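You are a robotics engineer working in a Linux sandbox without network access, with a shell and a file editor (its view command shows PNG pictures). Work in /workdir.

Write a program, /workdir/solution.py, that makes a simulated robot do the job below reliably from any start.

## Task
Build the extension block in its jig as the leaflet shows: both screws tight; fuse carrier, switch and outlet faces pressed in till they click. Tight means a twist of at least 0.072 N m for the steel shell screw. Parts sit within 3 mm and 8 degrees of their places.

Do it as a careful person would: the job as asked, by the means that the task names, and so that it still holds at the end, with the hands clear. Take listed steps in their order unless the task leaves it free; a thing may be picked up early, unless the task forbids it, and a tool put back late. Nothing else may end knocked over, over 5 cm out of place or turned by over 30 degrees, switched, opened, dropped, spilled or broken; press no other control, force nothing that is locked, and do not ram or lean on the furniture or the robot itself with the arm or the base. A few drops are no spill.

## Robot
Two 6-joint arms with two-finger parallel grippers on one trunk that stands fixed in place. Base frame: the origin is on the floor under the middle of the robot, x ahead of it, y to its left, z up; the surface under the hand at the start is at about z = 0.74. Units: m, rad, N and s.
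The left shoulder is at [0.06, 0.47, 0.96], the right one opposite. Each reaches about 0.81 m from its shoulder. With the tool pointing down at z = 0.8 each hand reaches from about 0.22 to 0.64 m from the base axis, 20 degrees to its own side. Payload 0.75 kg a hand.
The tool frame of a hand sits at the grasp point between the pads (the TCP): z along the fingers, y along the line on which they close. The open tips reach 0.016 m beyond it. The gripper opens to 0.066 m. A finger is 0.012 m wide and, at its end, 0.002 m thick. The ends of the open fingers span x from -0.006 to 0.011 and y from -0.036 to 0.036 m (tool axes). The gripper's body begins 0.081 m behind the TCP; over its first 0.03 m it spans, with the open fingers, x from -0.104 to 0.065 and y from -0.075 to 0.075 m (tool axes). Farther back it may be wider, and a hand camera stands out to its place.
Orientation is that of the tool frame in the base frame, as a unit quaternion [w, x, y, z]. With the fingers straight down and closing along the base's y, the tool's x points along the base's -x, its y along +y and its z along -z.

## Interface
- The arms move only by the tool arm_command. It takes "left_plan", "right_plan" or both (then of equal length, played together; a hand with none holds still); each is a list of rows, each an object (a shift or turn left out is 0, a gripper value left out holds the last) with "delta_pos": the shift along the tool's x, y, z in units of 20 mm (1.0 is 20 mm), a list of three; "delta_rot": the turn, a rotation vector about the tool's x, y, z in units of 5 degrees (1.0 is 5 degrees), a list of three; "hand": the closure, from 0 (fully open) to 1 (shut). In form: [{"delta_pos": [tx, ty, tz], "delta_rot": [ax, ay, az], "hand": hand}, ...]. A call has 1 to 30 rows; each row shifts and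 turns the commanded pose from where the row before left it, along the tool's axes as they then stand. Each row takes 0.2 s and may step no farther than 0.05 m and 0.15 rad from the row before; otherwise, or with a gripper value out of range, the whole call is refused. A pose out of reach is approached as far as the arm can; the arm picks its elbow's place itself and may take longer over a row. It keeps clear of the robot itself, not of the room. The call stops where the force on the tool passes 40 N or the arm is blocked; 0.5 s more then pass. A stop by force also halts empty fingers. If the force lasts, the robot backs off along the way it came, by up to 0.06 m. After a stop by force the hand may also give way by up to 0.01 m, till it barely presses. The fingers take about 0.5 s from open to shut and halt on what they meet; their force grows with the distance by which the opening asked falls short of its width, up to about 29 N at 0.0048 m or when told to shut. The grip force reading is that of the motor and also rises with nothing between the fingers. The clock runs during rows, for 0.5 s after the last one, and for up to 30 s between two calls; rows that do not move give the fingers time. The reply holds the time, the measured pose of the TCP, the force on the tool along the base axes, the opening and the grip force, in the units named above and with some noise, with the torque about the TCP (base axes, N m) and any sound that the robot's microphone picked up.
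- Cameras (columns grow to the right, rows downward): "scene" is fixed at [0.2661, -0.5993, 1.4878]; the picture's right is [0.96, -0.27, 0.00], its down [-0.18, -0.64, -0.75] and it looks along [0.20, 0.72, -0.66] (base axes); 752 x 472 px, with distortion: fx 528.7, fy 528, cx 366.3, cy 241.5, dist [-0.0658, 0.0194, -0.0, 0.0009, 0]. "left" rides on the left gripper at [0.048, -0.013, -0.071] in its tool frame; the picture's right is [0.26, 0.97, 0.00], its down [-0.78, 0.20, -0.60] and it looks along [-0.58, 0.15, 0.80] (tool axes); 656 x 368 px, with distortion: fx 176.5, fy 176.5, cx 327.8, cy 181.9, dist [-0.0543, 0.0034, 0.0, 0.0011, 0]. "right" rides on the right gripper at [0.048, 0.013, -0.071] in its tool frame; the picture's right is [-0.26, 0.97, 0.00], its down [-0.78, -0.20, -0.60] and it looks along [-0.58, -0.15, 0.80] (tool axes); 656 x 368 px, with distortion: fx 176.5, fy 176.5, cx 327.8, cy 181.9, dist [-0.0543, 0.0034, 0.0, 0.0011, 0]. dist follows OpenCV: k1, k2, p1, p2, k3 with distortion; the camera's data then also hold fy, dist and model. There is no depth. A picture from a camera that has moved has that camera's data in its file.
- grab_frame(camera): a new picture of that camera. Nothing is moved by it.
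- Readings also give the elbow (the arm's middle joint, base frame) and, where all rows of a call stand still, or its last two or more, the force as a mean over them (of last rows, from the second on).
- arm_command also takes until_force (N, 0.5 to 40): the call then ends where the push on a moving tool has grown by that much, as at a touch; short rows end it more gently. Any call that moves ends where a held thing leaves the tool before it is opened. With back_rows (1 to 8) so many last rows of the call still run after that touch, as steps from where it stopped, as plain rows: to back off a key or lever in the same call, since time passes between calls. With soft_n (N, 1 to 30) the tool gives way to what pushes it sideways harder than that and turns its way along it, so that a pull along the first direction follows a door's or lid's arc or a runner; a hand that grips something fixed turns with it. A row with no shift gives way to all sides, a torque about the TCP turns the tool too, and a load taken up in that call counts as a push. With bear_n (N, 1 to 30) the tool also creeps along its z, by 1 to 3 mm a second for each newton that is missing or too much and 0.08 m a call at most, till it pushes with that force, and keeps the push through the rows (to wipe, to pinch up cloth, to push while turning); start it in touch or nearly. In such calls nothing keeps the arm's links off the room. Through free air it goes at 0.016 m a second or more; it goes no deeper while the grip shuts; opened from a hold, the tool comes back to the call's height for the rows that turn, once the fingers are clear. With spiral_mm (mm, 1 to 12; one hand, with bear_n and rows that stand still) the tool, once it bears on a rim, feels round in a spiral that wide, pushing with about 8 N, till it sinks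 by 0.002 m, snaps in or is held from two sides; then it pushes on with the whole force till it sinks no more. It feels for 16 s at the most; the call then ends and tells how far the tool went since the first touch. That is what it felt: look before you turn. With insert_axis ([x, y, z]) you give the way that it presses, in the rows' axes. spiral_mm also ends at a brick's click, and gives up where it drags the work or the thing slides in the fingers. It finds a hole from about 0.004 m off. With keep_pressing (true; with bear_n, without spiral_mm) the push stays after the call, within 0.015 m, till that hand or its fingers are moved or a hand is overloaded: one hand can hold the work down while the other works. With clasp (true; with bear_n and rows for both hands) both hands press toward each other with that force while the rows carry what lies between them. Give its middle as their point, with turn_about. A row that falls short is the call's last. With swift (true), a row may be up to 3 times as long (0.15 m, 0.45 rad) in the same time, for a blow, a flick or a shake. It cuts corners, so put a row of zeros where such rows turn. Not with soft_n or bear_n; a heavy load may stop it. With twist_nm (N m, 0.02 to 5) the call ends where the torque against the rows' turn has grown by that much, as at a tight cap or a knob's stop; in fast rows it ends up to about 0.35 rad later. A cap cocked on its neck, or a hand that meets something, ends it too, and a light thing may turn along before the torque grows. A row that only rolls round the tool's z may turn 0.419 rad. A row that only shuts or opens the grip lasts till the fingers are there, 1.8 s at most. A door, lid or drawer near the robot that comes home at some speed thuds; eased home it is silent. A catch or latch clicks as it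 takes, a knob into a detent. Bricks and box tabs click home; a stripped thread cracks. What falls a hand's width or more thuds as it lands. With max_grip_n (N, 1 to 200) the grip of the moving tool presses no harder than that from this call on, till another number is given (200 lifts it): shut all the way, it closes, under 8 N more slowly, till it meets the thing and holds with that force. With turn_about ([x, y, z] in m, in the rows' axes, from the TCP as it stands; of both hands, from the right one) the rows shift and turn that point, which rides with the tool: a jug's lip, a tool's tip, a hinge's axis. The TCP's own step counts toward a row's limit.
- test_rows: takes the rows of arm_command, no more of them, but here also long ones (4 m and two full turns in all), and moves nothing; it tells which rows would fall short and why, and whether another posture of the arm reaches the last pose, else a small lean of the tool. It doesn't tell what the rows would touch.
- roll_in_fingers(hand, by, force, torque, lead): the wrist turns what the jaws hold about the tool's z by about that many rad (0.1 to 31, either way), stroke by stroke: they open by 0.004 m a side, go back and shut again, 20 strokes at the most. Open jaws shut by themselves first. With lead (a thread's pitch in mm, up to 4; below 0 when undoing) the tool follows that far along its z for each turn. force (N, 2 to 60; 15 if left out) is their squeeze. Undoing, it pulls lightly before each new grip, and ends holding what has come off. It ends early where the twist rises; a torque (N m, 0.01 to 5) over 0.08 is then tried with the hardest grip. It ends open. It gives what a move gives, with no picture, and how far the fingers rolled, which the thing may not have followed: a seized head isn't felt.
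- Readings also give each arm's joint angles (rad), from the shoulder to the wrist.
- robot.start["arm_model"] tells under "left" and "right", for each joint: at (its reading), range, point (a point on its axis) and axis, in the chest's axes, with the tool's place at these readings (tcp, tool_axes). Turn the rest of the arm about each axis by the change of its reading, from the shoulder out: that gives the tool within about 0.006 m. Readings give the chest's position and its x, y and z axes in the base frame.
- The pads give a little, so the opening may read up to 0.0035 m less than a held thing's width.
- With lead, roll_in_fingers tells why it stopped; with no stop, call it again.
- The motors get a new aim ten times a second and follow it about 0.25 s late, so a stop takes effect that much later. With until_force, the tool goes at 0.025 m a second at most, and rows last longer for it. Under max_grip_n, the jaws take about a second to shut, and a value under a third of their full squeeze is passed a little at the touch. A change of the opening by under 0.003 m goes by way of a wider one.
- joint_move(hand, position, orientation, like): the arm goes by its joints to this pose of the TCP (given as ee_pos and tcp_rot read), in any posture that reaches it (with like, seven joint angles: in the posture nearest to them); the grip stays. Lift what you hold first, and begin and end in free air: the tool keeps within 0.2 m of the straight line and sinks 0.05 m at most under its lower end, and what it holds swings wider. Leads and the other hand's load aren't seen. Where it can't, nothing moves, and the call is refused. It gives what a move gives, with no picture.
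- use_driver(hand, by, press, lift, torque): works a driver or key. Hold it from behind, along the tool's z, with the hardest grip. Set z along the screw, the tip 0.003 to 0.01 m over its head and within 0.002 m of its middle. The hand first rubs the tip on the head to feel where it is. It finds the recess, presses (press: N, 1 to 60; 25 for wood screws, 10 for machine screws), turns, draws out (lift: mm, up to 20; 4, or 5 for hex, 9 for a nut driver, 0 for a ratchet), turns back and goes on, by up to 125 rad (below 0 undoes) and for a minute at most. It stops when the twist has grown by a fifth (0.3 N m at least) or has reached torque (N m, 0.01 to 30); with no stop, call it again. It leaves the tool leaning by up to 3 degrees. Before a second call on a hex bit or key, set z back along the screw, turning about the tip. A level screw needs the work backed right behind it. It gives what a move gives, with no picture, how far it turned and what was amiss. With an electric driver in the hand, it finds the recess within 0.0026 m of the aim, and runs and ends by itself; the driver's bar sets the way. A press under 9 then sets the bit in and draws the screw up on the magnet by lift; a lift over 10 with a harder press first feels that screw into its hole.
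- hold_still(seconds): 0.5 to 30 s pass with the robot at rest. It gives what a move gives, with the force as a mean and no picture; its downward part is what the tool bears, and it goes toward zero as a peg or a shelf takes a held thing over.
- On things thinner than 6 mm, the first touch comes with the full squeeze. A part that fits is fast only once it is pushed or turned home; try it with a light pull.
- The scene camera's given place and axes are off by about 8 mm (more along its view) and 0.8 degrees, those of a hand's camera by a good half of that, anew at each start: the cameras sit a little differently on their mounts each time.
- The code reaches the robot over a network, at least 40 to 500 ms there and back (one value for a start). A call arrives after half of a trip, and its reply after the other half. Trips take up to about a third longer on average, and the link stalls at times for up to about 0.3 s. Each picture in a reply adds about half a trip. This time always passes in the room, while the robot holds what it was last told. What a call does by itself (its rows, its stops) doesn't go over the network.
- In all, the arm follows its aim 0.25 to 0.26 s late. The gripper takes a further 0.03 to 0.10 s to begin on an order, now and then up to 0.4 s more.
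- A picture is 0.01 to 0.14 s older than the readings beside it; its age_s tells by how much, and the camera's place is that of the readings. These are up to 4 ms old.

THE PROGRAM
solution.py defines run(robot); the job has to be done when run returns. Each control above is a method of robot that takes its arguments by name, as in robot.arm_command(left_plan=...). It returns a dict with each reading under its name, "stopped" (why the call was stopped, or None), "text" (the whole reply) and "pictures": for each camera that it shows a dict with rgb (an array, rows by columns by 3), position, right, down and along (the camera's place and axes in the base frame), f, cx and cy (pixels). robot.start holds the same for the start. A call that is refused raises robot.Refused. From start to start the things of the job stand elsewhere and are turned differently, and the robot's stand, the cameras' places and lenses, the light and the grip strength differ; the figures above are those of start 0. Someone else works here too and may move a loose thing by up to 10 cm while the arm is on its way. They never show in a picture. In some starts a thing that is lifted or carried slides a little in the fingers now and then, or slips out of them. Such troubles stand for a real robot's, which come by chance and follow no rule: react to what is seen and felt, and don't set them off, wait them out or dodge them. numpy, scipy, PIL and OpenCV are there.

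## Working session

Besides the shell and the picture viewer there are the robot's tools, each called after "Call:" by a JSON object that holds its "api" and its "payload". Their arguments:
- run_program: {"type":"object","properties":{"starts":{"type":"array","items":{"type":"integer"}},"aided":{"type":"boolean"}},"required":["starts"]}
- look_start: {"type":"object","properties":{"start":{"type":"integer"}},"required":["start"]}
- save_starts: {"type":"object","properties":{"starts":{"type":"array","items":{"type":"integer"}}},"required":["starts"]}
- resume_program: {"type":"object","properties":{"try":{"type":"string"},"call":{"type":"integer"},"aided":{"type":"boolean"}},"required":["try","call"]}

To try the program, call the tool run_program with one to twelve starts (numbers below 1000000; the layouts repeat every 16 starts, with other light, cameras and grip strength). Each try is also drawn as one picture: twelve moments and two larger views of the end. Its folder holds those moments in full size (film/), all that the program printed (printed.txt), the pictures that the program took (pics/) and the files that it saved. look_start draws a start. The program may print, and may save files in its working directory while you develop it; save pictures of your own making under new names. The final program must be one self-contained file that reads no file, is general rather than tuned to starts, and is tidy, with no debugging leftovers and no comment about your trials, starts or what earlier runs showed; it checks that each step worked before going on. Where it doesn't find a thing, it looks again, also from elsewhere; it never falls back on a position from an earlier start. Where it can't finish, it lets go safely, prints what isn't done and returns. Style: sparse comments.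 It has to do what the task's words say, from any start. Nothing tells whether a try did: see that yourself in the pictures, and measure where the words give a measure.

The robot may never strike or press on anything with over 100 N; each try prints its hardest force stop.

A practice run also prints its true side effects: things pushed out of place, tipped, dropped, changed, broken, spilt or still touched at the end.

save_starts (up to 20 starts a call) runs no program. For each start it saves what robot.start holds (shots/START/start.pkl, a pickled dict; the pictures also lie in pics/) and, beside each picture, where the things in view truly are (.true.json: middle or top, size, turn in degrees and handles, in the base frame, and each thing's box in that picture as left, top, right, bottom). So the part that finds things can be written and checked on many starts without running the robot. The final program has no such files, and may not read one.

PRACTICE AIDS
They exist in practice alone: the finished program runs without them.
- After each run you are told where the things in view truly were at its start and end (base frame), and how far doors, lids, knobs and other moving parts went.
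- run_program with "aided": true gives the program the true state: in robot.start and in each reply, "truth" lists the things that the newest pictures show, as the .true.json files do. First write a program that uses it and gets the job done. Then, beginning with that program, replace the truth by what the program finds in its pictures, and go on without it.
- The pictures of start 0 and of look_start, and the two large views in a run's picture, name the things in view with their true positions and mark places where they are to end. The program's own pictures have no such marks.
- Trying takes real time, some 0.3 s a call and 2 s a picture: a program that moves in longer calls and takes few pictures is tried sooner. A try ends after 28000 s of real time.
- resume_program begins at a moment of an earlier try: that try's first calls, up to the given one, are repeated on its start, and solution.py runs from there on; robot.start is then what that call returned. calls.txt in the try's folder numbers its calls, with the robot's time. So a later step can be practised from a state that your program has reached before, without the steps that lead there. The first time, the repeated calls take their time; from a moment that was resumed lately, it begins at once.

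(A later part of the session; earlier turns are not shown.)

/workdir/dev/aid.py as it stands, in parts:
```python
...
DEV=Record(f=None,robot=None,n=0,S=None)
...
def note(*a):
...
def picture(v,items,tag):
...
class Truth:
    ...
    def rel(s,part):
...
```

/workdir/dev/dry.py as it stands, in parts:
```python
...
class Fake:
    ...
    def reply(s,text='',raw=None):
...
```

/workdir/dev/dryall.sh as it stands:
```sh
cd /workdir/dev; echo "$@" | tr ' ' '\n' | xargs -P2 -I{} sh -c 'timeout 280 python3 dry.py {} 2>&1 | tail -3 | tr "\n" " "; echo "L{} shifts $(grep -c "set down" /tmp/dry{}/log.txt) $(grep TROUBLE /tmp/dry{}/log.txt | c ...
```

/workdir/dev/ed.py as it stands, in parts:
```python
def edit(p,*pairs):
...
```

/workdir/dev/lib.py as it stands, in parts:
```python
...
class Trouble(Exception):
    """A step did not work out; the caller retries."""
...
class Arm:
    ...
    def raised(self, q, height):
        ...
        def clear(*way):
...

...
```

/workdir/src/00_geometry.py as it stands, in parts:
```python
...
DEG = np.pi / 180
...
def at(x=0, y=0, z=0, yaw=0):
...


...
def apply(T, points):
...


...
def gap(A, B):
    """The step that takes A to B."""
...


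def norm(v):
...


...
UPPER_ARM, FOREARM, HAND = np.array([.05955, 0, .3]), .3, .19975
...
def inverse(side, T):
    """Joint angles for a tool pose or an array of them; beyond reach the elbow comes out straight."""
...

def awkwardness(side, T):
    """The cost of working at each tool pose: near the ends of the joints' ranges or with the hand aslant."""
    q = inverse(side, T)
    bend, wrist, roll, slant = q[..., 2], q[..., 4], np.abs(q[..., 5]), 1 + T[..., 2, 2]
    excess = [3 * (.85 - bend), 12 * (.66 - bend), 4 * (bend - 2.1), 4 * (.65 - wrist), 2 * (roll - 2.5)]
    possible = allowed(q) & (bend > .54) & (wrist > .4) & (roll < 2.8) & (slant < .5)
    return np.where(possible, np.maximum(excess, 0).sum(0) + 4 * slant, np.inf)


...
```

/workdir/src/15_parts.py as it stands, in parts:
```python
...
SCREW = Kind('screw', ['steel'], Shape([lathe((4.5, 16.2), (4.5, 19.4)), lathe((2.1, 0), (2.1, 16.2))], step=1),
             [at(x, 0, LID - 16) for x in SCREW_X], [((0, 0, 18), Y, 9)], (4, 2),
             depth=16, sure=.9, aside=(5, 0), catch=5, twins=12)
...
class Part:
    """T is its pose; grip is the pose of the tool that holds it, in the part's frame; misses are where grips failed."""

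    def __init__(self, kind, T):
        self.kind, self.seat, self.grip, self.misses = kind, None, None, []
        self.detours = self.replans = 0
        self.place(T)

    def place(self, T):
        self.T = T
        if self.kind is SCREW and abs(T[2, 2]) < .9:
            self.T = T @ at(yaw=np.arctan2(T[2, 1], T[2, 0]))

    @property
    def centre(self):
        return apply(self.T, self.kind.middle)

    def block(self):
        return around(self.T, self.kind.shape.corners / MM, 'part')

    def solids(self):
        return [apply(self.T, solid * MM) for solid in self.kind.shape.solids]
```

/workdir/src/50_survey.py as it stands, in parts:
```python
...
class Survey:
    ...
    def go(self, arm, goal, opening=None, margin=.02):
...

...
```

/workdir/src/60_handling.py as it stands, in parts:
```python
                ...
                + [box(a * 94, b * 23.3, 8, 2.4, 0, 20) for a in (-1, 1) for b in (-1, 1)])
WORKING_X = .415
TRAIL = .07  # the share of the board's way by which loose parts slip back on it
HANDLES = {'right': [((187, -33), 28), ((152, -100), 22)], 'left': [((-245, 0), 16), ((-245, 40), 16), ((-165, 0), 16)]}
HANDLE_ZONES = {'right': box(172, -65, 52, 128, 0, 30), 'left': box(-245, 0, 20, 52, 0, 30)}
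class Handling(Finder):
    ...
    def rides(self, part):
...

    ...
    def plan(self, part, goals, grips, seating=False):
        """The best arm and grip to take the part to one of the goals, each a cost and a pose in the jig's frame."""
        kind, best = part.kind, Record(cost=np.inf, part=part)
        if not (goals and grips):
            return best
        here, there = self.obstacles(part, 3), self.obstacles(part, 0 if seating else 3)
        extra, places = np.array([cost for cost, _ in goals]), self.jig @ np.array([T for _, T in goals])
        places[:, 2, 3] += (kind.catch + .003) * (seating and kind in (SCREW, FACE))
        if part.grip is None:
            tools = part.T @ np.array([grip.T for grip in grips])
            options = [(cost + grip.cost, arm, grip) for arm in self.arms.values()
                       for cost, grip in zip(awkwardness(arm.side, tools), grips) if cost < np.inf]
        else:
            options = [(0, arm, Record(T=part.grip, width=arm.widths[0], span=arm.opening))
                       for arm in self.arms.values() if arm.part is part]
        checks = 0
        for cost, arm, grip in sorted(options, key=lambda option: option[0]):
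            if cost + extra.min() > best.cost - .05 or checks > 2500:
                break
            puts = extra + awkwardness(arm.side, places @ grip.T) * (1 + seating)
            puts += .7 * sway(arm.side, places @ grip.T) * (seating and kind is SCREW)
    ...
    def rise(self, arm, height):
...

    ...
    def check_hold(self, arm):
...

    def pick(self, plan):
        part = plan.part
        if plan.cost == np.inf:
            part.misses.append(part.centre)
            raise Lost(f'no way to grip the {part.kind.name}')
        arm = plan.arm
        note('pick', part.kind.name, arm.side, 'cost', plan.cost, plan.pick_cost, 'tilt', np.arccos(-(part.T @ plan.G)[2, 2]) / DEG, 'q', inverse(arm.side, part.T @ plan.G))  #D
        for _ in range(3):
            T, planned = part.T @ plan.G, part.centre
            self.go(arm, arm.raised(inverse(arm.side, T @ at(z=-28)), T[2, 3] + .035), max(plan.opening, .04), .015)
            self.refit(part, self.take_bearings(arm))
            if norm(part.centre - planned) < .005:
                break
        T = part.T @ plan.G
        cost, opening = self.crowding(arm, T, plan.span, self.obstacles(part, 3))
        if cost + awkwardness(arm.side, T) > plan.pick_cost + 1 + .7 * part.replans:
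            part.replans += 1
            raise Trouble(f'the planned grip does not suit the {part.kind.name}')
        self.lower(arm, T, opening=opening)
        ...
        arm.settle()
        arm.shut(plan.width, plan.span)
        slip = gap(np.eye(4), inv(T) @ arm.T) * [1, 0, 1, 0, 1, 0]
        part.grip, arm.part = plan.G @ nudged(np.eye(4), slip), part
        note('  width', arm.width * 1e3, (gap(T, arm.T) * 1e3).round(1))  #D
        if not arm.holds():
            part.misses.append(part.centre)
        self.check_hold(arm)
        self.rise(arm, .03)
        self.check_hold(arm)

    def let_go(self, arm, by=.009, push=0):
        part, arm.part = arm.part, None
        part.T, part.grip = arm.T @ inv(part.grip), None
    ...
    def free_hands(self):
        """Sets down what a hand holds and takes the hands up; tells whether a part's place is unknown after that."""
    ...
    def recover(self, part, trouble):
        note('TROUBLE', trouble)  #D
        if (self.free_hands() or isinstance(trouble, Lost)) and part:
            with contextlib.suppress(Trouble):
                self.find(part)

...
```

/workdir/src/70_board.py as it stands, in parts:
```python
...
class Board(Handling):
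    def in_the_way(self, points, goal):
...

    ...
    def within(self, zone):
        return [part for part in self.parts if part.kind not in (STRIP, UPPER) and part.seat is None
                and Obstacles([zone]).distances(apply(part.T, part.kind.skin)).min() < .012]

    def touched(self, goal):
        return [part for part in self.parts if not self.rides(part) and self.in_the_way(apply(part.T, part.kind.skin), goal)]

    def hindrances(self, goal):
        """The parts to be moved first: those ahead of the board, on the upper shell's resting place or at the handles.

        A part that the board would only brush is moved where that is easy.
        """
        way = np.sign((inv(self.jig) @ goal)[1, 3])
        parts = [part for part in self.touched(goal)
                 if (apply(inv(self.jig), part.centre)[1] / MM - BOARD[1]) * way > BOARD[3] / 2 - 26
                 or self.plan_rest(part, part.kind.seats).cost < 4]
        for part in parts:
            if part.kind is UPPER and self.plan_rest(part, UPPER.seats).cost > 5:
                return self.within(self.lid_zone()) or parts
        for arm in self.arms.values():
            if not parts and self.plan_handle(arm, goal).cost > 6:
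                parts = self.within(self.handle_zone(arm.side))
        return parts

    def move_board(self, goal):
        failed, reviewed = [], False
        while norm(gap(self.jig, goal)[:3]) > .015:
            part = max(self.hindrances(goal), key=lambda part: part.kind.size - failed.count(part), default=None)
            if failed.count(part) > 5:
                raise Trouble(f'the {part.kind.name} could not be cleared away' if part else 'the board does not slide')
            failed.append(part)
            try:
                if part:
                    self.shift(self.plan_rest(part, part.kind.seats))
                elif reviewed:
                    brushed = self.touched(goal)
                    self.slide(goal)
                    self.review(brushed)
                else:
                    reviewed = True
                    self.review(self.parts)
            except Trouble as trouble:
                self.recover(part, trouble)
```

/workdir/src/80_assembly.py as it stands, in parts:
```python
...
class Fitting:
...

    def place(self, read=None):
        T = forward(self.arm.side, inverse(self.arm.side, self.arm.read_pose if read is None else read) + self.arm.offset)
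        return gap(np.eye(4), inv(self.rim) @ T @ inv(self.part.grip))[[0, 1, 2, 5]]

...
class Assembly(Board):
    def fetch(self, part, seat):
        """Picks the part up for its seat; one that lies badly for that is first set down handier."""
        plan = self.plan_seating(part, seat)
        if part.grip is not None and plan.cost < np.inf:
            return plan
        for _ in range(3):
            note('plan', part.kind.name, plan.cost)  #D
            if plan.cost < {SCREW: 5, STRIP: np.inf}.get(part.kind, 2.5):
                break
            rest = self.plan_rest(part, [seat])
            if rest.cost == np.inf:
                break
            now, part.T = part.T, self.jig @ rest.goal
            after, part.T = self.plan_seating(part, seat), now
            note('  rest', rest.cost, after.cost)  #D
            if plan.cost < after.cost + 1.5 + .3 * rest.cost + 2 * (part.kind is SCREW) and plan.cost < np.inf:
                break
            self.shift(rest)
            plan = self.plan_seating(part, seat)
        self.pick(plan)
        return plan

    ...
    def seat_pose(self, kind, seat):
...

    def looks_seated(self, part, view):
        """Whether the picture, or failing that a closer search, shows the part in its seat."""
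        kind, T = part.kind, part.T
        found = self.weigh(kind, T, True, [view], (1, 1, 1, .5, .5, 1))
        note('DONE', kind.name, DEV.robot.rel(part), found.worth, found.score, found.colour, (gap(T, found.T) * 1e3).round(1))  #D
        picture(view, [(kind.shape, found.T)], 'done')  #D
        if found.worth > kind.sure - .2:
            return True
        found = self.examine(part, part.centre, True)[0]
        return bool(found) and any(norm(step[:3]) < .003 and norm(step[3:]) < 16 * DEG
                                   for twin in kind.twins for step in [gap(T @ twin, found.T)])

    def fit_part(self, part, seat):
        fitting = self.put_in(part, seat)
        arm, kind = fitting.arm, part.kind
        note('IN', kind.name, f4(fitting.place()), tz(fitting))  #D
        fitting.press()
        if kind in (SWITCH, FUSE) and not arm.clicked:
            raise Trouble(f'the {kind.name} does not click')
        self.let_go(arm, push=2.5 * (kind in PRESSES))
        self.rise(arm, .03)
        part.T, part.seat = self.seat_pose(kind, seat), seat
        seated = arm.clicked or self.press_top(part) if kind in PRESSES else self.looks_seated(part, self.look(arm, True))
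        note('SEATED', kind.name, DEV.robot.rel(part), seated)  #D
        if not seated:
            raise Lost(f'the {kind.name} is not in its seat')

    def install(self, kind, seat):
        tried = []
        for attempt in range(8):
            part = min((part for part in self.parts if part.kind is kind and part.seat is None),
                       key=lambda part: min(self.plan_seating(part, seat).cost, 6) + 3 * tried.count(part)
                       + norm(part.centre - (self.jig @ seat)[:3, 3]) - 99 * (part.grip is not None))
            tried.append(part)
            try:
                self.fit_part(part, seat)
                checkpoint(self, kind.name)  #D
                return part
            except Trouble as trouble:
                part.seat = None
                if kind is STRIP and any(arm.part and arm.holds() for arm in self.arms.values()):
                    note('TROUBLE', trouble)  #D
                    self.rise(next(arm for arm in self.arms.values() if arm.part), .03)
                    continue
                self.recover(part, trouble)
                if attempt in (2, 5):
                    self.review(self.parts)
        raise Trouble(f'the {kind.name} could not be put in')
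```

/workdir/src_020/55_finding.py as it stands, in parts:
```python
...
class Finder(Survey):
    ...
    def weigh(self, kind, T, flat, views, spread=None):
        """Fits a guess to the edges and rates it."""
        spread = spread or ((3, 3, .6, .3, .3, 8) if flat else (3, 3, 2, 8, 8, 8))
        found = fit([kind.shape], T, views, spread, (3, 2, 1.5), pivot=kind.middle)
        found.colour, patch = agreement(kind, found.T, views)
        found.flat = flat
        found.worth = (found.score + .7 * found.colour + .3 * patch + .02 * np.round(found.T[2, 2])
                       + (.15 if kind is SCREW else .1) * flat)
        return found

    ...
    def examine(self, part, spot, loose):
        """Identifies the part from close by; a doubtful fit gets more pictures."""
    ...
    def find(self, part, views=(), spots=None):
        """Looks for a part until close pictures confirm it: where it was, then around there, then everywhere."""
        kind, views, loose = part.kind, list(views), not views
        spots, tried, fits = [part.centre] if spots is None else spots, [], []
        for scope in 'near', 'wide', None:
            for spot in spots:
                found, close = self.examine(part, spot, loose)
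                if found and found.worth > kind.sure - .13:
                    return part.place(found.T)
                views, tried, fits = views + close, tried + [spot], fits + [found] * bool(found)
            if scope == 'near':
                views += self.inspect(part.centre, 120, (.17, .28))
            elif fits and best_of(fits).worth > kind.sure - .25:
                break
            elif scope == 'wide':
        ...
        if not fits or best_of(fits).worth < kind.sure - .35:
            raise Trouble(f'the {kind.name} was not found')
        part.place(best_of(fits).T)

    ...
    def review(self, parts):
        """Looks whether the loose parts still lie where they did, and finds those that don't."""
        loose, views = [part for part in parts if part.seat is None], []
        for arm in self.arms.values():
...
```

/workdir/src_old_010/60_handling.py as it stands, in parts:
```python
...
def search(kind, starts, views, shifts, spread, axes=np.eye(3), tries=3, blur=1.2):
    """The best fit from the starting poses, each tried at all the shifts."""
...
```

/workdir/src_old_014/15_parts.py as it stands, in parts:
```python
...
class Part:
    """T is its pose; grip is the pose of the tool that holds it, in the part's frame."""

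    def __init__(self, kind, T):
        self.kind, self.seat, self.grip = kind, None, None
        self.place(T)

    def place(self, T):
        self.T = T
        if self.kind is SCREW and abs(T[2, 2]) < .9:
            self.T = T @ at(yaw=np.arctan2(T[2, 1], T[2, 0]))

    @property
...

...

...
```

```bash
cd /workdir/dev; cp -r ../src src_bak_1805; PYTHONPATH=. python3 - <<'E'
from ed import edit
edit('00_geometry.py',
 ("near the ends of the joints' ranges or with the hand aslant.","near the ends of the joints' ranges, near the trunk or aslant."),
 ("    excess = [3 * (.85 - bend), 12 * (.66 - bend), 4 * (bend - 2.1), 4 * (.65 - wrist), 2 * (roll - 2.5)]\n",
  "    room = trunk_room(T)\n    excess = [3 * (.85 - bend), 12 * (.66 - bend), 4 * (bend - 2.1), 4 * (.65 - wrist), 2 * (roll - 2.5), 100 * (.025 - room)]\n"),
 ("& (slant < .5)","& (slant < .5) & (room > .008)"),
 ("def awkwardness(",'''def trunk_room(T):
    """How far the wrist and the gripper's rear stay ahead of the robot's body."""
    return np.minimum(T[..., 0, :] @ [0, 0, -HAND, 1] - .215, T[..., 0, :] @ [-.104, 0, -.125, 1] - .183)


def awkwardness('''))
edit('15_parts.py',
 (('    """T is its pose; grip is','    def place(self'),'''    """T is its pose; grip is the pose of the tool that holds it, in the part's frame.

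    misses: where it was thought to be when a grip failed; shunned: the tool poses that were tried on it.
    """

    def __init__(self, kind, T):
        self.kind, self.seat, self.grip, self.misses, self.shunned = kind, None, None, [], []
        self.detours = self.replans = 0
        self.place(T)

'''),
 ("    def place(self, T):\n        self.T = T\n","    def place(self, T):\n        self.T, self.missing = T, False\n"))
edit('55_finding.py',
 ("""                       + (.15 if kind is SCREW else .1) * flat)
""","""                       + (.15 * flat - 2.5 * max(.3 - found.colour, 0) if kind is SCREW else .1 * flat))
"""),
 ("""            raise Trouble(f'the {kind.name} was not found')""","""            part.missing = True
            raise Trouble(f'the {kind.name} was not found')"""),
 ("loose, views = [part for part in parts if part.seat is None], []","loose, views = [part for part in parts if part.seat is None and not part.missing], []"))
edit('60_handling.py',
 ("""            options = [(cost + grip.cost, arm, grip) for arm in self.arms.values()
                       for cost, grip in zip(awkwardness(arm.side, tools), grips) if cost < np.inf]
""","""            failures = sum((norm(tools[:, :3, 3] - T[:3, 3]) < .015) & ((tools * T)[:, :3, :3].sum((1, 2)) > 2.88)
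                           for T in part.shunned)
            options = [(cost + grip.cost, arm, grip) for arm in self.arms.values()
                       for cost, grip in zip(awkwardness(arm.side, tools) + .5 * failures ** 3, grips) if cost < np.inf]
"""),
 ("""        for _ in range(3):
            T, planned = part.T @ plan.G, part.centre
            self.go(arm, arm.raised(inverse(arm.side, T @ at(z=-28)), T[2, 3] + .035), max(plan.opening, .04), .015)
""","""        part.shunned.append(part.T @ plan.G)
        for _ in range(3):
            T, planned = part.T @ plan.G, part.centre
            start = T @ at(z=-28 * (trunk_room(T) > .04))
            self.go(arm, arm.raised(inverse(arm.side, start), T[2, 3] + .035), max(plan.opening, .04), .015)
"""),
 ("""        self.rise(arm, .03)
        self.check_hold(arm)

    def let_go""","""        self.rise(arm, .03)
        self.check_hold(arm)
        part.shunned.clear()

    def let_go"""),
 ("""        note('TROUBLE', trouble)  #D
        if (self.free_hands()""","""        note('TROUBLE', trouble)  #D
        if max(arm.reply['time'] for arm in self.arms.values()) > PATIENCE:
            raise trouble
        if (self.free_hands()"""),
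 ("WORKING_X = .415\n","WORKING_X = .415\nPATIENCE = 3800  # s, after which nothing is retried\n"))
edit('70_board.py',
 ("and part.seat is None\n","and part.seat is None and not part.missing\n"),
 ("        return [part for part in self.parts if not self.rides(part) and self.in_the_way(apply(part.T, part.kind.skin), goal)]",
  "        return [part for part in self.parts if not (part.missing or self.rides(part))\n                and self.in_the_way(apply(part.T, part.kind.skin), goal)]"))
edit('80_assembly.py',
 ('''is first set down handier."""
''','''is first set down handier."""
        if part.missing:
            self.find(part)
'''),
 (("    def looks_seated(","    def fit_part("),'''    def in_seat(self, kind, T, seat):
        """A picture hardly tells how deep a screw stands in its hole."""
        steps = [gap(self.seat_pose(kind, seat) @ twin, T) for twin in kind.twins]
        if kind is SCREW:
            return norm(steps[0][:2]) < .004 and abs(T[2, 2]) > .95
        return any(norm(step[:3]) < .003 and norm(step[3:]) < 16 * DEG for step in steps)

    def looks_seated(self, part, view):
        """Whether the picture, or failing that a closer search, shows the part in its seat."""
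        kind, T = part.kind, part.T
        found = self.weigh(kind, T, True, [view], (1, 1, 1, .5, .5, 1))
        note('DONE', kind.name, DEV.robot.rel(part), found.worth, found.score, found.colour, (gap(T, found.T) * 1e3).round(1))  #D
        picture(view, [(kind.shape, found.T)], 'done')  #D
        if found.worth > kind.sure - .2 or kind is SCREW and found.colour > .36:
            return True
        found = self.examine(part, part.centre, True)[0]
        return bool(found) and self.in_seat(kind, found.T, part.seat)

'''),
 ("+ 3 * tried.count(part)\n","+ 3 * tried.count(part) + 9 * part.missing\n"),
 ("""                self.recover(part, trouble)
""","""                self.recover(part, trouble)
                if kind is SCREW and not part.missing and self.in_seat(kind, part.T, seat):
                    part.T, part.seat = self.seat_pose(kind, seat), seat
                    return
"""),
 ("                return part\n","                return\n"))
E
cat ../src/50_survey.py | sed -n 1,210p | grep -n -A32 "def travel"; python3 build.py dev; sh dryall.sh 6 13; grep "pick " /tmp/dry6/log.txt /tmp/dry13/log.txt | cut -c1-150 | head -40
```

```text
68:    def travel(self, arm, goal, opening, margin):
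69-        arm.correct(arm.usual_offset)
70-        obstacles = self.obstacles()
71-        way = arm.route(goal, obstacles, margin)
72-        if way is None:
73-            raise Trouble('no free way')
74-        arm.lag = np.zeros(6)
75-        if arm.play(arm.paced(way, obstacles), opening):
76-            raise Trouble('the arm was stopped on its way')
77-
78-    def adopt(self, x):
79-        """x: joint offsets, camera mounts and the jig's pose, each in units of its doubt."""
80-        self.solution, x = x, x * DOUBT
81-        for arm, own in zip(self.arms.values(), x[:24].reshape(2, 12)):
82-            arm.usual_offset, arm.mount = own[:6], nudged(arm.seen_mount, own[6:], .016 * Z)
83-            arm.correct(arm.usual_offset)
84-        self.jig = self.home = nudged(USUAL_JIG, np.r_[x[24:27], 0, 0, x[27]])
85-        for view in self.views:
86-            view.arm.locate(view)
87-
88-    def slopes(self):
89-        """How the jig moves, as each view has it, with the calibration's unknowns."""
90-        x, jig, cameras, columns = self.solution, self.jig, [view.T for view in self.views], []
91-        for change in np.eye(len(x)) * .01:
92-            self.adopt(x + change)
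93-            columns.append([gap(jig, T @ inv(view.T) @ self.jig) * 100 for T, view in zip(cameras, self.views)])
94-        self.adopt(x)
95-        return np.transpose(columns, (1, 2, 0))
96-
97-    def calibrate(self, spans):
98-        """Brings the mat's and the lower shell's edges into place in all views at once."""
99-        slopes = self.slopes()
100-        for span in spans:
6 cpu 30 time 1912 calls 1083 pics 142 L6 shifts 7  costs switch:6.63 switch:3.02 
13 cpu 36 time 1896 calls 1079 pics 141 L13 shifts 7  costs fuse carrier:11.02 fuse carrier:12.28 fuse carrier:3.71 
/tmp/dry6/log.txt:[49 98s c3] pick upper shell left cost 0.01 0.0 tilt 0.0 q [-0.87   0.783  1.349  0.     1.009  2.429]
/tmp/dry6/log.txt:[73 141s c4] pick outlet face left cost 0.44 0.08 tilt 11.15 q [-0.242  0.68   1.575 -0.244  0.92   1.175]
/tmp/dry6/log.txt:[95 171s c4] pick outlet face left cost 0.32 0.0 tilt 0.0 q [-1.043  0.948  1.051  0.     1.143  1.732]
/tmp/dry6/log.txt:[119 216s c5] pick switch right cost 6.63 0.53 tilt 19.17 q [0.545 0.473 2.099 0.626 0.573 1.268]
/tmp/dry6/log.txt:[142 247s c5] pick cord sleeve right cost 1.96 0.91 tilt 7.5 q [ 0.486  0.965  1.027 -0.094  1.247 -0.719]
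/tmp/dry6/log.txt:[167 294s c6] pick screw left cost 0.27 0.0 tilt 0.0 q [-0.799  0.58   1.758  0.     0.803  0.51 ]
/tmp/dry6/log.txt:[272 464s c9] pick contact strip left cost 0.36 0.36 tilt 0.0 q [-0.548  0.527  1.823  0.     0.792 -2.119]
/tmp/dry6/log.txt:[297 499s c9] pick contact strip left cost 0.36 0.36 tilt 0.0 q [-0.502  0.611  1.659  0.     0.872 -2.073]
/tmp/dry6/log.txt:[321 528s c10] pick switch right cost 3.02 0.86 tilt 38.15 q [ 0.969  0.772  1.56  -0.931  0.82  -1.32 ]
/tmp/dry6/log.txt:[344 563s c10] pick switch right cost 0.12 0.03 tilt 7.5 q [ 0.77   0.838  1.215 -0.039  0.962  0.267]
/tmp/dry6/log.txt:[368 599s c10] pick fuse carrier right cost 0.89 0.03 tilt 7.5 q [0.612 0.585 1.719 0.172 0.802 1.786]
/tmp/dry6/log.txt:[392 634s c11] pick cord sleeve right cost 0.61 0.36 tilt 0.0 q [ 0.681  0.73   1.428  0.     0.983 -1.937]
/tmp/dry6/log.txt:[418 672s c11] pick upper shell left cost 0.36 0.36 tilt 0.0 q [-1.029  0.765  1.375  0.     1.002  0.541]
/tmp/dry6/log.txt:[445 708s c12] pick screw left cost 0.15 0.0 tilt 0.0 q [-0.72   0.511  1.839  0.     0.792 -2.29 ]
/tmp/dry6/log.txt:[474 751s c12] pick screw right cost 0.38 0.0 tilt 0.0 q [ 0.862  0.612  1.642  0.     0.888 -0.849]
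/tmp/dry6/log.txt:[942 1694s c28] pick outlet face left cost 0.0 0.0 tilt 0.0 q [-0.808  0.448  1.999  0.     0.695 -2.379]
/tmp/dry6/log.txt:[967 1736s c29] pick outlet face left cost 0.03 0.03 tilt 0.0 q [-0.672  0.395  2.102  0.     0.645  0.898]
/tmp/dry6/log.txt:[991 1771s c29] pick outlet face left cost 1.17 0.9 tilt 15.0 q [-0.513  0.324  2.291 -0.334  0.706 -0.692]
/tmp/dry13/log.txt:[52 111s c3] pick outlet face left cost 0.41 0.03 tilt 7.33 q [-0.9    0.617  1.707  0.158  0.755  2.015]
/tmp/dry13/log.txt:[74 146s c3] pick outlet face left cost 0.38 0.03 tilt 7.5 q [-0.725  0.439  2.094 -0.133  0.711 -0.62 ]
/tmp/dry13/log.txt:[95 170s c4] pick fuse carrier right cost 11.02 1.16 tilt 7.91 q [ 0.803  0.537  1.909 -0.173  0.605 -2.274]
/tmp/dry13/log.txt:[120 213s c4] pick screw left cost 0.5 0.14 tilt 15.0 q [-1.048  1.036  0.868 -0.166  1.023  0.646]
/tmp/dry13/log.txt:[226 389s c8] pick contact strip left cost 0.36 0.36 tilt 0.0 q [-0.548  0.527  1.823  0.     0.792 -2.119]
/tmp/dry13/log.txt:[251 424s c8] pick contact strip left cost 0.36 0.36 tilt 0.0 q [-0.502  0.611  1.659  0.     0.872 -2.073]
/tmp/dry13/log.txt:[275 453s c8] pick switch right cost 0.12 0.03 tilt 7.5 q [ 0.602  0.753  1.387 -0.087  1.109 -0.595]
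/tmp/dry13/log.txt:[300 491s c10] pick fuse carrier right cost 12.28 0.68 tilt 0.61 q [ 0.667  0.776  1.372 -0.005  0.984 -0.449]
/tmp/dry13/log.txt:[322 524s c10] pick fuse carrier right cost 3.71 1.71 tilt 37.1 q [ 0.935  0.714  1.666 -0.904  0.853  2.038]
/tmp/dry13/log.txt:[346 567s c10] pick fuse carrier right cost 0.89 0.03 tilt 7.5 q [0.718 0.849 1.198 0.116 1.012 2.232]
/tmp/dry13/log.txt:[369 597s c11] pick cord sleeve right cost 1.11 0.75 tilt 7.5 q [0.695 0.637 1.613 0.093 0.998 0.588]
/tmp/dry13/log.txt:[392 631s c11] pick cord sleeve right cost 0.61 0.36 tilt 0.0 q [ 0.756  0.914  1.063  0.     1.165 -0.815]
/tmp/dry13/log.txt:[417 662s c11] pick upper shell left cost 0.36 0.36 tilt 0.0 q [-1.033  0.761  1.381  0.     0.999  0.538]
/tmp/dry13/log.txt:[444 698s c12] pick screw left cost 0.15 0.0 tilt 0.0 q [-0.905  0.38   2.089  0.     0.672  1.189]
/tmp/dry13/log.txt:[472 736s c12] pick screw right cost 2.19 0.75 tilt 30.0 q [ 0.559  1.042  0.929 -0.572  1.15   1.647]
/tmp/dry13/log.txt:[939 1686s c34] pick outlet face left cost 0.0 0.0 tilt 0.0 q [-0.713  0.971  0.96   0.     1.211  2.236]
/tmp/dry13/log.txt:[964 1727s c35] pick outlet face left cost 0.0 0.0 tilt 0.0 q [-0.729  0.519  1.859  0.     0.764 -2.299]
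/tmp/dry13/log.txt:[987 1756s c35] pick outlet face left cost 0.1 0.03 tilt 7.5 q [-0.745  0.404  2.093  0.143  0.74  -2.426]
```

```bash
cd /workdir; for s in 18 19 21 25 26 27 30 33; do echo "== $s"; python3 - $s <<'E'
import sys,re
out=''
for l in open(f'runs/030_start{sys.argv[1]}/log.txt'):
    w=l.split(']',1)[1].split() if ']' in l else ['']
    if not w: continue
    if w[0]=='twist': m=re.search(r'\] [\d.]+ (-?[\d.]+) ?(drv|$)',l.strip()); out+=f' {w[2]}'
    elif w[0]=='tip': out+=f'\n{l.split()[1]} tip {w[1]} {l.split("[")[2][:18]}'
    elif w[0]=='set' and w[1]!='down': out+=' set '+' '.join(w[1:4])
    elif w[0] in('DRIVEN',): out+=' '+w[1]
    elif w[0]=='head': out+=f'\nhead {w[1]}'
    elif w[0]=='returned': out+=' ret '+' '.join(w[-2:])
print(out.strip())
E
done
```

```text
== 18
head 3.98
1229s tip 0.38  0.6 -6.7  6.8] lo set [0.7, 0.0, -1.0, 0.11 0.28 0.41 True
1306s tip 0.42 -3.6  5.1 13.7] lo set [1.1, 0.2, -6.3, ret z3 t2 ret z3 t2
head 3.88
1582s tip 0.29 11.9 -0.7 13.9] lo set [0.6, -0.7, 1.4, 0.11 0.11 0.07 0.13 0.31 0.38 True
1645s tip 0.41 -3.5  8.5 13.5] lo set [-0.3, -1.0, -5.3, ret z3 t2 ret z3 t2
== 19
head 3.93
1233s tip 0.54  0.5 -6.2  7.2] lo set [1.1, -0.7, -1.0, 0.08 0.11 0.31 0.35 0.4 True
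1302s tip 0.56 -1.6  5.4  9.3] lo set [0.5, -0.7, -5.1, ret z4 t3 ret z3 t2
head 3.91
1554s tip 0.52  9.7  0.5 11.6] lo set [1.6, -0.4, -0.0, 0.1 0.1 0.09 0.11 0.07 0.07 0.1 0.27 0.34 True
1615s tip 0.46 -6.1  7.   8.7] lo set [0.2, -0.6, -5.3, ret z3 t2 ret z4 t2
== 21
head 4.08
1420s tip 0.39 -2.4 -6.3  7.4] lo set [1.0, 0.5, -0.6, 0.11 0.15 0.3 0.43 True
1496s tip 0.51 -2.3  6.9 12. ] lo set [0.6, 0.5, -5.2, ret z3 t2 ret z3 t2
head 3.83
1773s tip 0.57  6.2 -2.4 10.4] lo set [0.2, -1.0, -0.6, 0.15 0.08 0.11 0.15 0.39 True
1836s tip 0.55 -5.   9.3  9.8] lo set [0.1, 0.3, -5.1, ret z3 t2 ret z3 t2
== 25
head 4.0
1947s tip 0.56 -0.8 -8.3  8.9] lo set [0.7, -1.6, -1.0, 0.11 0.07 0.08 0.08 0.11 0.12 0.44 True
2029s tip 0.39 -2.6  8.2 11.2] lo set [1.3, -1.6, -0.2,
2070s tip 0.5  1.5 -4.7  8.4] lo set [-0.0, -0.1, -6.2,
2110s tip 0.42  0.1  0.4 10.3] lo set [0.3, 1.1, -5.9, ret z4 t2 ret z4 t2
head 3.85
2368s tip 0.52  6.4 -1.1 10.5] lo set [1.1, 0.9, 1.0, 0.09 0.1 0.11 0.4 True
2413s tip 0.37 -3.8  9.5 10.3] lo set [-0.4, 0.1, -4.7,
2453s tip 0.6 -2.9 -1.9 11.3] lo set [0.4, 0.4, -4.3, ret z4 t2 ret z4 t2
== 26
head 4.0
1546s tip 0.59  2.2 -5.   9.3] lo set [0.7, 0.2, -0.3, 0.13 0.13 0.15 0.08 0.11 0.12 0.11 0.09 0.09 0.22 0.48 True
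1654s tip 0.48 -5.4  9.8 12.4] lo set [1.6, -0.2, 0.5,
1700s tip 0.54  7.  -5.1  9.4] lo set [1.9, 0.6, -0.5,
1751s tip 0.55 -2.3  1.4 11.5] lo set [-0.2, -0.3, -4.1, ret z3 t4 ret z3 t4
head 4.18
2058s tip 0.46  6.4 -3.1 12.7] lo set [1.2, -1.0, -0.0, 0.05 0.08 0.08 0.12 0.1 0.09 0.24 0.41 True
2143s tip 0.63 -4.9  7.5 11. ] lo set [-0.7, -0.4, -4.6, ret z3 t4 ret z3 t5
== 27
head 3.94
1932s tip 0.46  2.2 -4.8  9.7] lo set [1.3, -0.6, 0.6, 0.2 0.15 0.06 0.1 0.09 0.13 0.1 0.08 0.08 0.09 0.2 0.29 0.36 True
2033s tip 0.37 -3.1  7.3 10.4] lo set [0.7, -1.9, 0.0,
2077s tip 0.52  4.2 -2.4 10.8] lo set [0.6, 0.4, -4.2, ret z3 t4 ret z3 t4
head 3.89
2345s tip 0.44  8.3 -3.9  9.7] lo set [0.8, 0.5, -0.8, 0.06 0.1 0.12 0.27 0.34 True
2401s tip 0.5 -2.4  8.1 14.1] lo set [-0.0, -0.0, -4.9, ret z3 t3 ret z3 t5
== 30
head 3.99
1349s tip 0.39  1.9 -6.  10.6] lo set [1.3, -1.2, -0.8, 0.08 0.1 0.08 0.05 0.09 0.09 0.05 0.1 0.1 0.05 0.08 0.1 0.28 0.37 True
1442s tip 0.57 -3.8  5.7  7.7] lo set [-0.1, 1.3, -7.6, ret z3 t4 ret z3 t4
head 3.78
1716s tip 0.47 11.1 -2.7 13.8] lo set [1.4, -1.0, 0.2, 0.08 0.13 0.1 0.1 0.12 0.08 0.12 0.08 0.12 0.29 0.28 0.38 True
1784s tip 0.48 -2.7  5.7  8.7] lo set [0.4, 0.5, -4.3, ret z3 t2 ret z3 t2
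== 33
head 4.09
1280s tip 0.36  1.  -3.1 10. ] lo set [1.4, -0.7, 1.0, 0.2 0.14 0.11 0.1 0.13 0.1 0.08 0.1 0.32 0.37 True
1365s tip 0.37 -4.   6.6  9.2] lo set [0.1, 1.0, -4.5, ret z3 t3 ret z3 t3
head 4.38
1645s tip 0.46  9.1  1.6 19.3] lo set [1.8, 0.7, 4.0, 0.11 0.16 0.27 0.38 True
1703s tip 0.53 -1.1  9.8 11.1] lo set [-0.3, -0.2, -4.8,
1748s tip 0.47 -1.  -5.7  9.2] lo set [0.1, 1.0, 0.3,
1800s tip 0.46 -2.5  4.3 11.7] lo set [0.7, 1.8, 0.5,
1846s tip 0.44  1.9 -1.8 10.8] lo set [0.0, 0.3, -4.7, ret z3 t2 ret z3 t2
```

```bash
cd /workdir; awk -F'[][ ]' '$2>=800 && $2<=1010' runs/030_start33/log.txt | grep -E "TIGHT|watch|tip|set |twist|down|returned|felt|driver|>>" | cut -c1-170;  grep -E " down \[" runs/030_start25/log.txt | cut -c1-150; for s in 18 19 21 25 26 27 30 33; do echo -n "$s: "; grep -E "  twist|DRIVEN" runs/030_start$s/log.txt | sed -E 's/.*\] [0-9.]+ (-?[0-9.]+).*/\1/; s/.*DRIVEN.*/|/' | tr '\n' ' '; grep -E "TIGHT" runs/030_start$s/log.txt | sed -E 's/.*yaw (-?[0-9]+).*/\1/' | tr '\n' ' '; echo; done
```

```text
[801 1557s c44]    felt [-2.6  0.   0. ]
[816 1590s c44] TIGHT true [79. -0. 24.] yaw 252 tilt 0 z [14, 34]
[826 1610s c45] driver right 31.0 [ 0.9 -0.5 -0.1 -1.9 -0.1 13.2] drv [239. -99.] z3 t2
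[834 1628s c45]   watch 0.68 [ 0.1 -0.9  0. ] from [-113.   35.   76.]
[836 1633s c45]   watch 0.4 [0.  2.3 0. ] from [-50.  88.  71.]
[839 1645s c46]   watch 0.73 [-0.4 -1.9  0. ] from [  5. 104.  74.]
[839 1645s c46]  tip 0.46 [ 9.1  1.6 19.3] local [  3.9   2.6 160.3] drv [76.  6.] z50 t5
[847 1661s c46] set [1.8, 0.7, 4.0, 0.1] drv [77. -0.] z33 t4
[848 1662s c46]   twist 9 0.11 lag 9 [0.8 0.3 0.1] 30.4 162.0 drv [77.  1.] z33 t4
[849 1664s c46]   twist 17 0.16 lag 9 [ 0.6  0.7 -1.9] 30.4 162.0 drv [77.  1.] z31 t4
[850 1665s c46]   twist 26 0.27 lag 11 [ 0.6  0.1 -2. ] 30.0 161.0 drv [78.  1.] z30 t4
[851 1666s c46]   twist 34 0.38 lag 17 [ 1.4 -0.5 -2.3] 29.1 158.0 drv [78.  1.] z30 t4
[860 1687s c47]   watch 0.42 [ 1.6 -5.   0. ] from [-97.  78.  67.]
[863 1700s c48]   watch 0.46 [ 1.6 -6.1  0. ] from [-32. 107.  66.]
[865 1703s c48]   watch 0.44 [ 2.5 -5.9  0. ] from [ 17. 116.  65.]
[865 1703s c48]  tip 0.53 [-1.1  9.8 11.1] local [ -5.3  -1.4 162.5] drv [ 236. -100.] z67 t3
[870 1714s c49] set [-0.3, -0.2, -4.8, -0.2] drv [238. -99.] z52 t2
[871 1716s c49]   down [ 2.2  2.2 -5.8  7.1 -6.3 -3.9] drv [237. -98.] z51 t2
[879 1733s c49]   watch 0.45 [ 1.7 -5.5  0. ] from [-110.  103.   88.]
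[882 1746s c49]   watch 0.5 [ 1.9 -5.4 -0. ] from [-23.  98.  73.]
[884 1748s c50]   watch 0.46 [ 1.8 -5.4  0. ] from [ 22. 128.  69.]
[884 1748s c50]  tip 0.47 [-1.  -5.7  9.2] local [ -2.1   3.5 163. ] drv [ 241. -100.] z67 t1
[889 1758s c50] set [0.1, 1.0, 0.3, 0.3] drv [237. -99.] z58 t3
[898 1778s c51]   watch 0.46 [ 1.5 -5.4  0. ] from [-85.  95.  83.]
[902 1797s c51]   watch 0.45 [ 1.8 -5.   0. ] from [-26. 100.  64.]
[904 1800s c51]   watch 0.44 [ 2.  -5.4  0.1] from [10. 88. 64.]
[904 1800s c52]  tip 0.46 [-2.5  4.3 11.7] local [ -7.7   2.4 162.5] drv [ 239. -101.] z68 t2
[909 1811s c52] set [0.7, 1.8, 0.5, -0.1] drv [239. -98.] z57 t3
[918 1831s c52]   watch 0.45 [ 1.4 -5.2  0. ] from [-84.  93.  72.]
[920 1834s c52]   watch 0.39 [ 2.1 -5.9  0. ] from [-29. 121.  76.]
[923 1846s c53]   watch 0.42 [ 2.2 -6.1  0. ] from [ 19. 104.  78.]
[923 1846s c53]  tip 0.44 [ 1.9 -1.8 10.8] local [ -5.5   3.6 162. ] drv [242. -99.] z67 t2
[927 1855s c53] set [0.0, 0.3, -4.7, -0.2] drv [ 239. -100.] z51 t3
[928 1856s c53]   down [ -1.1   0.4 -11.4   2.5   2.3  -4.2] drv [ 239. -100.] z45 t2
[929 1859s c53]   down [  1.   -0.8 -48.7  -0.5   0.6  -8.2] drv [240. -99.] z7 t2
[933 1862s c53]    felt [-1.7 -2.2 -0.1  0. ]
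[933 1862s c53] returned drv [240. -99.] z3 t2
[936 1868s c54] returned drv [239. -99.] z3 t2
[960 1912s c54]    felt [-2.1 -0.5 -0.1]
[964 1920s c54]    >> arm_command  heard: snap
[988 1955s c54]    felt [-2.2 -0.2 -0.1]
[991 1959s c55]    >> arm_command  heard: snap
[1049 2080s c122]   down [-0.1  1.4 -6.4 12.7  1.   5.7] drv [240. -99.] z51 t3
[1067 2121s c124]   down [ -0.4  -0.6 -12.   -1.8   0.8   0.6] drv [240. -99.] z44 t2
[1068 2124s c124]   down [ -1.3  -0.8 -50.   -3.1   3.5  -2. ] drv [240. -99.] z6 t2
[1214 2422s c128]   down [ 1.5  1.5 -6.6  4.8 -6.5 -5.7] drv [ 239. -100.] z51 t2
[1233 2464s c130]   down [  0.5  -0.2 -12.1   2.4   0.1  -7.2] drv [ 240. -100.] z44 t2
[1234 2466s c130]   down [  0.7  -1.  -48.8  -2.9   0.  -12.4] drv [ 240. -100.] z8 t2
18: 161.0 156.0 147.0 | -169.0 -169.0 -169.0 -169.0 -169.0 -178.0 | 251 -78 
19: -102.0 -102.0 -107.0 -115.0 -120.0 | -15.0 -15.0 -15.0 -15.0 -15.0 -15.0 -15.0 -16.0 -24.0 | -12 75 
21: 63.0 63.0 61.0 53.0 | 105.0 105.0 105.0 105.0 100.0 | 154 196 
25: -152.0 -152.0 -152.0 -152.0 -152.0 -152.0 -155.0 | -101.0 -101.0 -101.0 -101.0 | -62 -11 
26: -178.0 -178.0 -178.0 -178.0 -178.0 -178.0 -179.0 -179.0 -179.0 -179.0 175.0 | -66.0 -66.0 -66.0 -66.0 -66.0 -66.0 -66.0 -71.0 | -88 24 
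27: 170.0 170.0 170.0 170.0 170.0 170.0 170.0 170.0 170.0 170.0 170.0 161.0 153.0 | -145.0 -145.0 -146.0 -150.0 -158.0 | 260 -55 
30: 68.0 68.0 68.0 68.0 68.0 68.0 68.0 68.0 68.0 68.0 68.0 68.0 67.0 59.0 | 66.0 66.0 66.0 66.0 66.0 66.0 66.0 66.0 66.0 62.0 53.0 45.0 | 159 157 
33: -165.0 -165.0 -164.0 -164.0 -164.0 -164.0 -164.0 -164.0 -169.0 -177.0 | 162.0 162.0 161.0 158.0 | -75 252 
```

```bash
cd /workdir/dev; sh dryall.sh 0 2 3 4 5 7 8 9 10 11 12 15
```

```text
2 cpu 28 time 1735 calls 993 pics 130 L2 shifts 4  costs 
0 cpu 38 time 1964 calls 1119 pics 150 L0 shifts 8  costs switch:8.16 switch:3.07 
3 cpu 33 time 1834 calls 1064 pics 141 L3 shifts 5  costs fuse carrier:3.86 switch:9.74 switch:3.43 screw:3.32 screw:3.65 
4 cpu 28 time 1668 calls 947 pics 126 L4 shifts 2  costs fuse carrier:3.1 
5 cpu 32 time 1806 calls 1038 pics 135 L5 shifts 6  costs outlet face:7.44 
7 cpu 30 time 1701 calls 973 pics 131 L7 shifts 3  costs 
8 cpu 32 time 1839 calls 1045 pics 136 L8 shifts 6  costs switch:6.91 screw:3.93 
9 cpu 36 time 1781 calls 1006 pics 134 L9 shifts 4  costs screw:3.93 screw:5.18 screw:3.52 
10 cpu 34 time 1937 calls 1114 pics 153 L10 shifts 8  costs cord sleeve:3.45 outlet face:3.18 fuse carrier:7.32 
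11 cpu 39 time 1902 calls 1087 pics 141 L11 shifts 8  costs cord sleeve:7.39 
12 cpu 35 time 1950 calls 1115 pics 151 L12 shifts 8  costs switch:8.83 switch:4.28 screw:3.93 
15 cpu 27 time 1787 calls 1036 pics 133 L15 shifts 6  costs screw:3.93 
```

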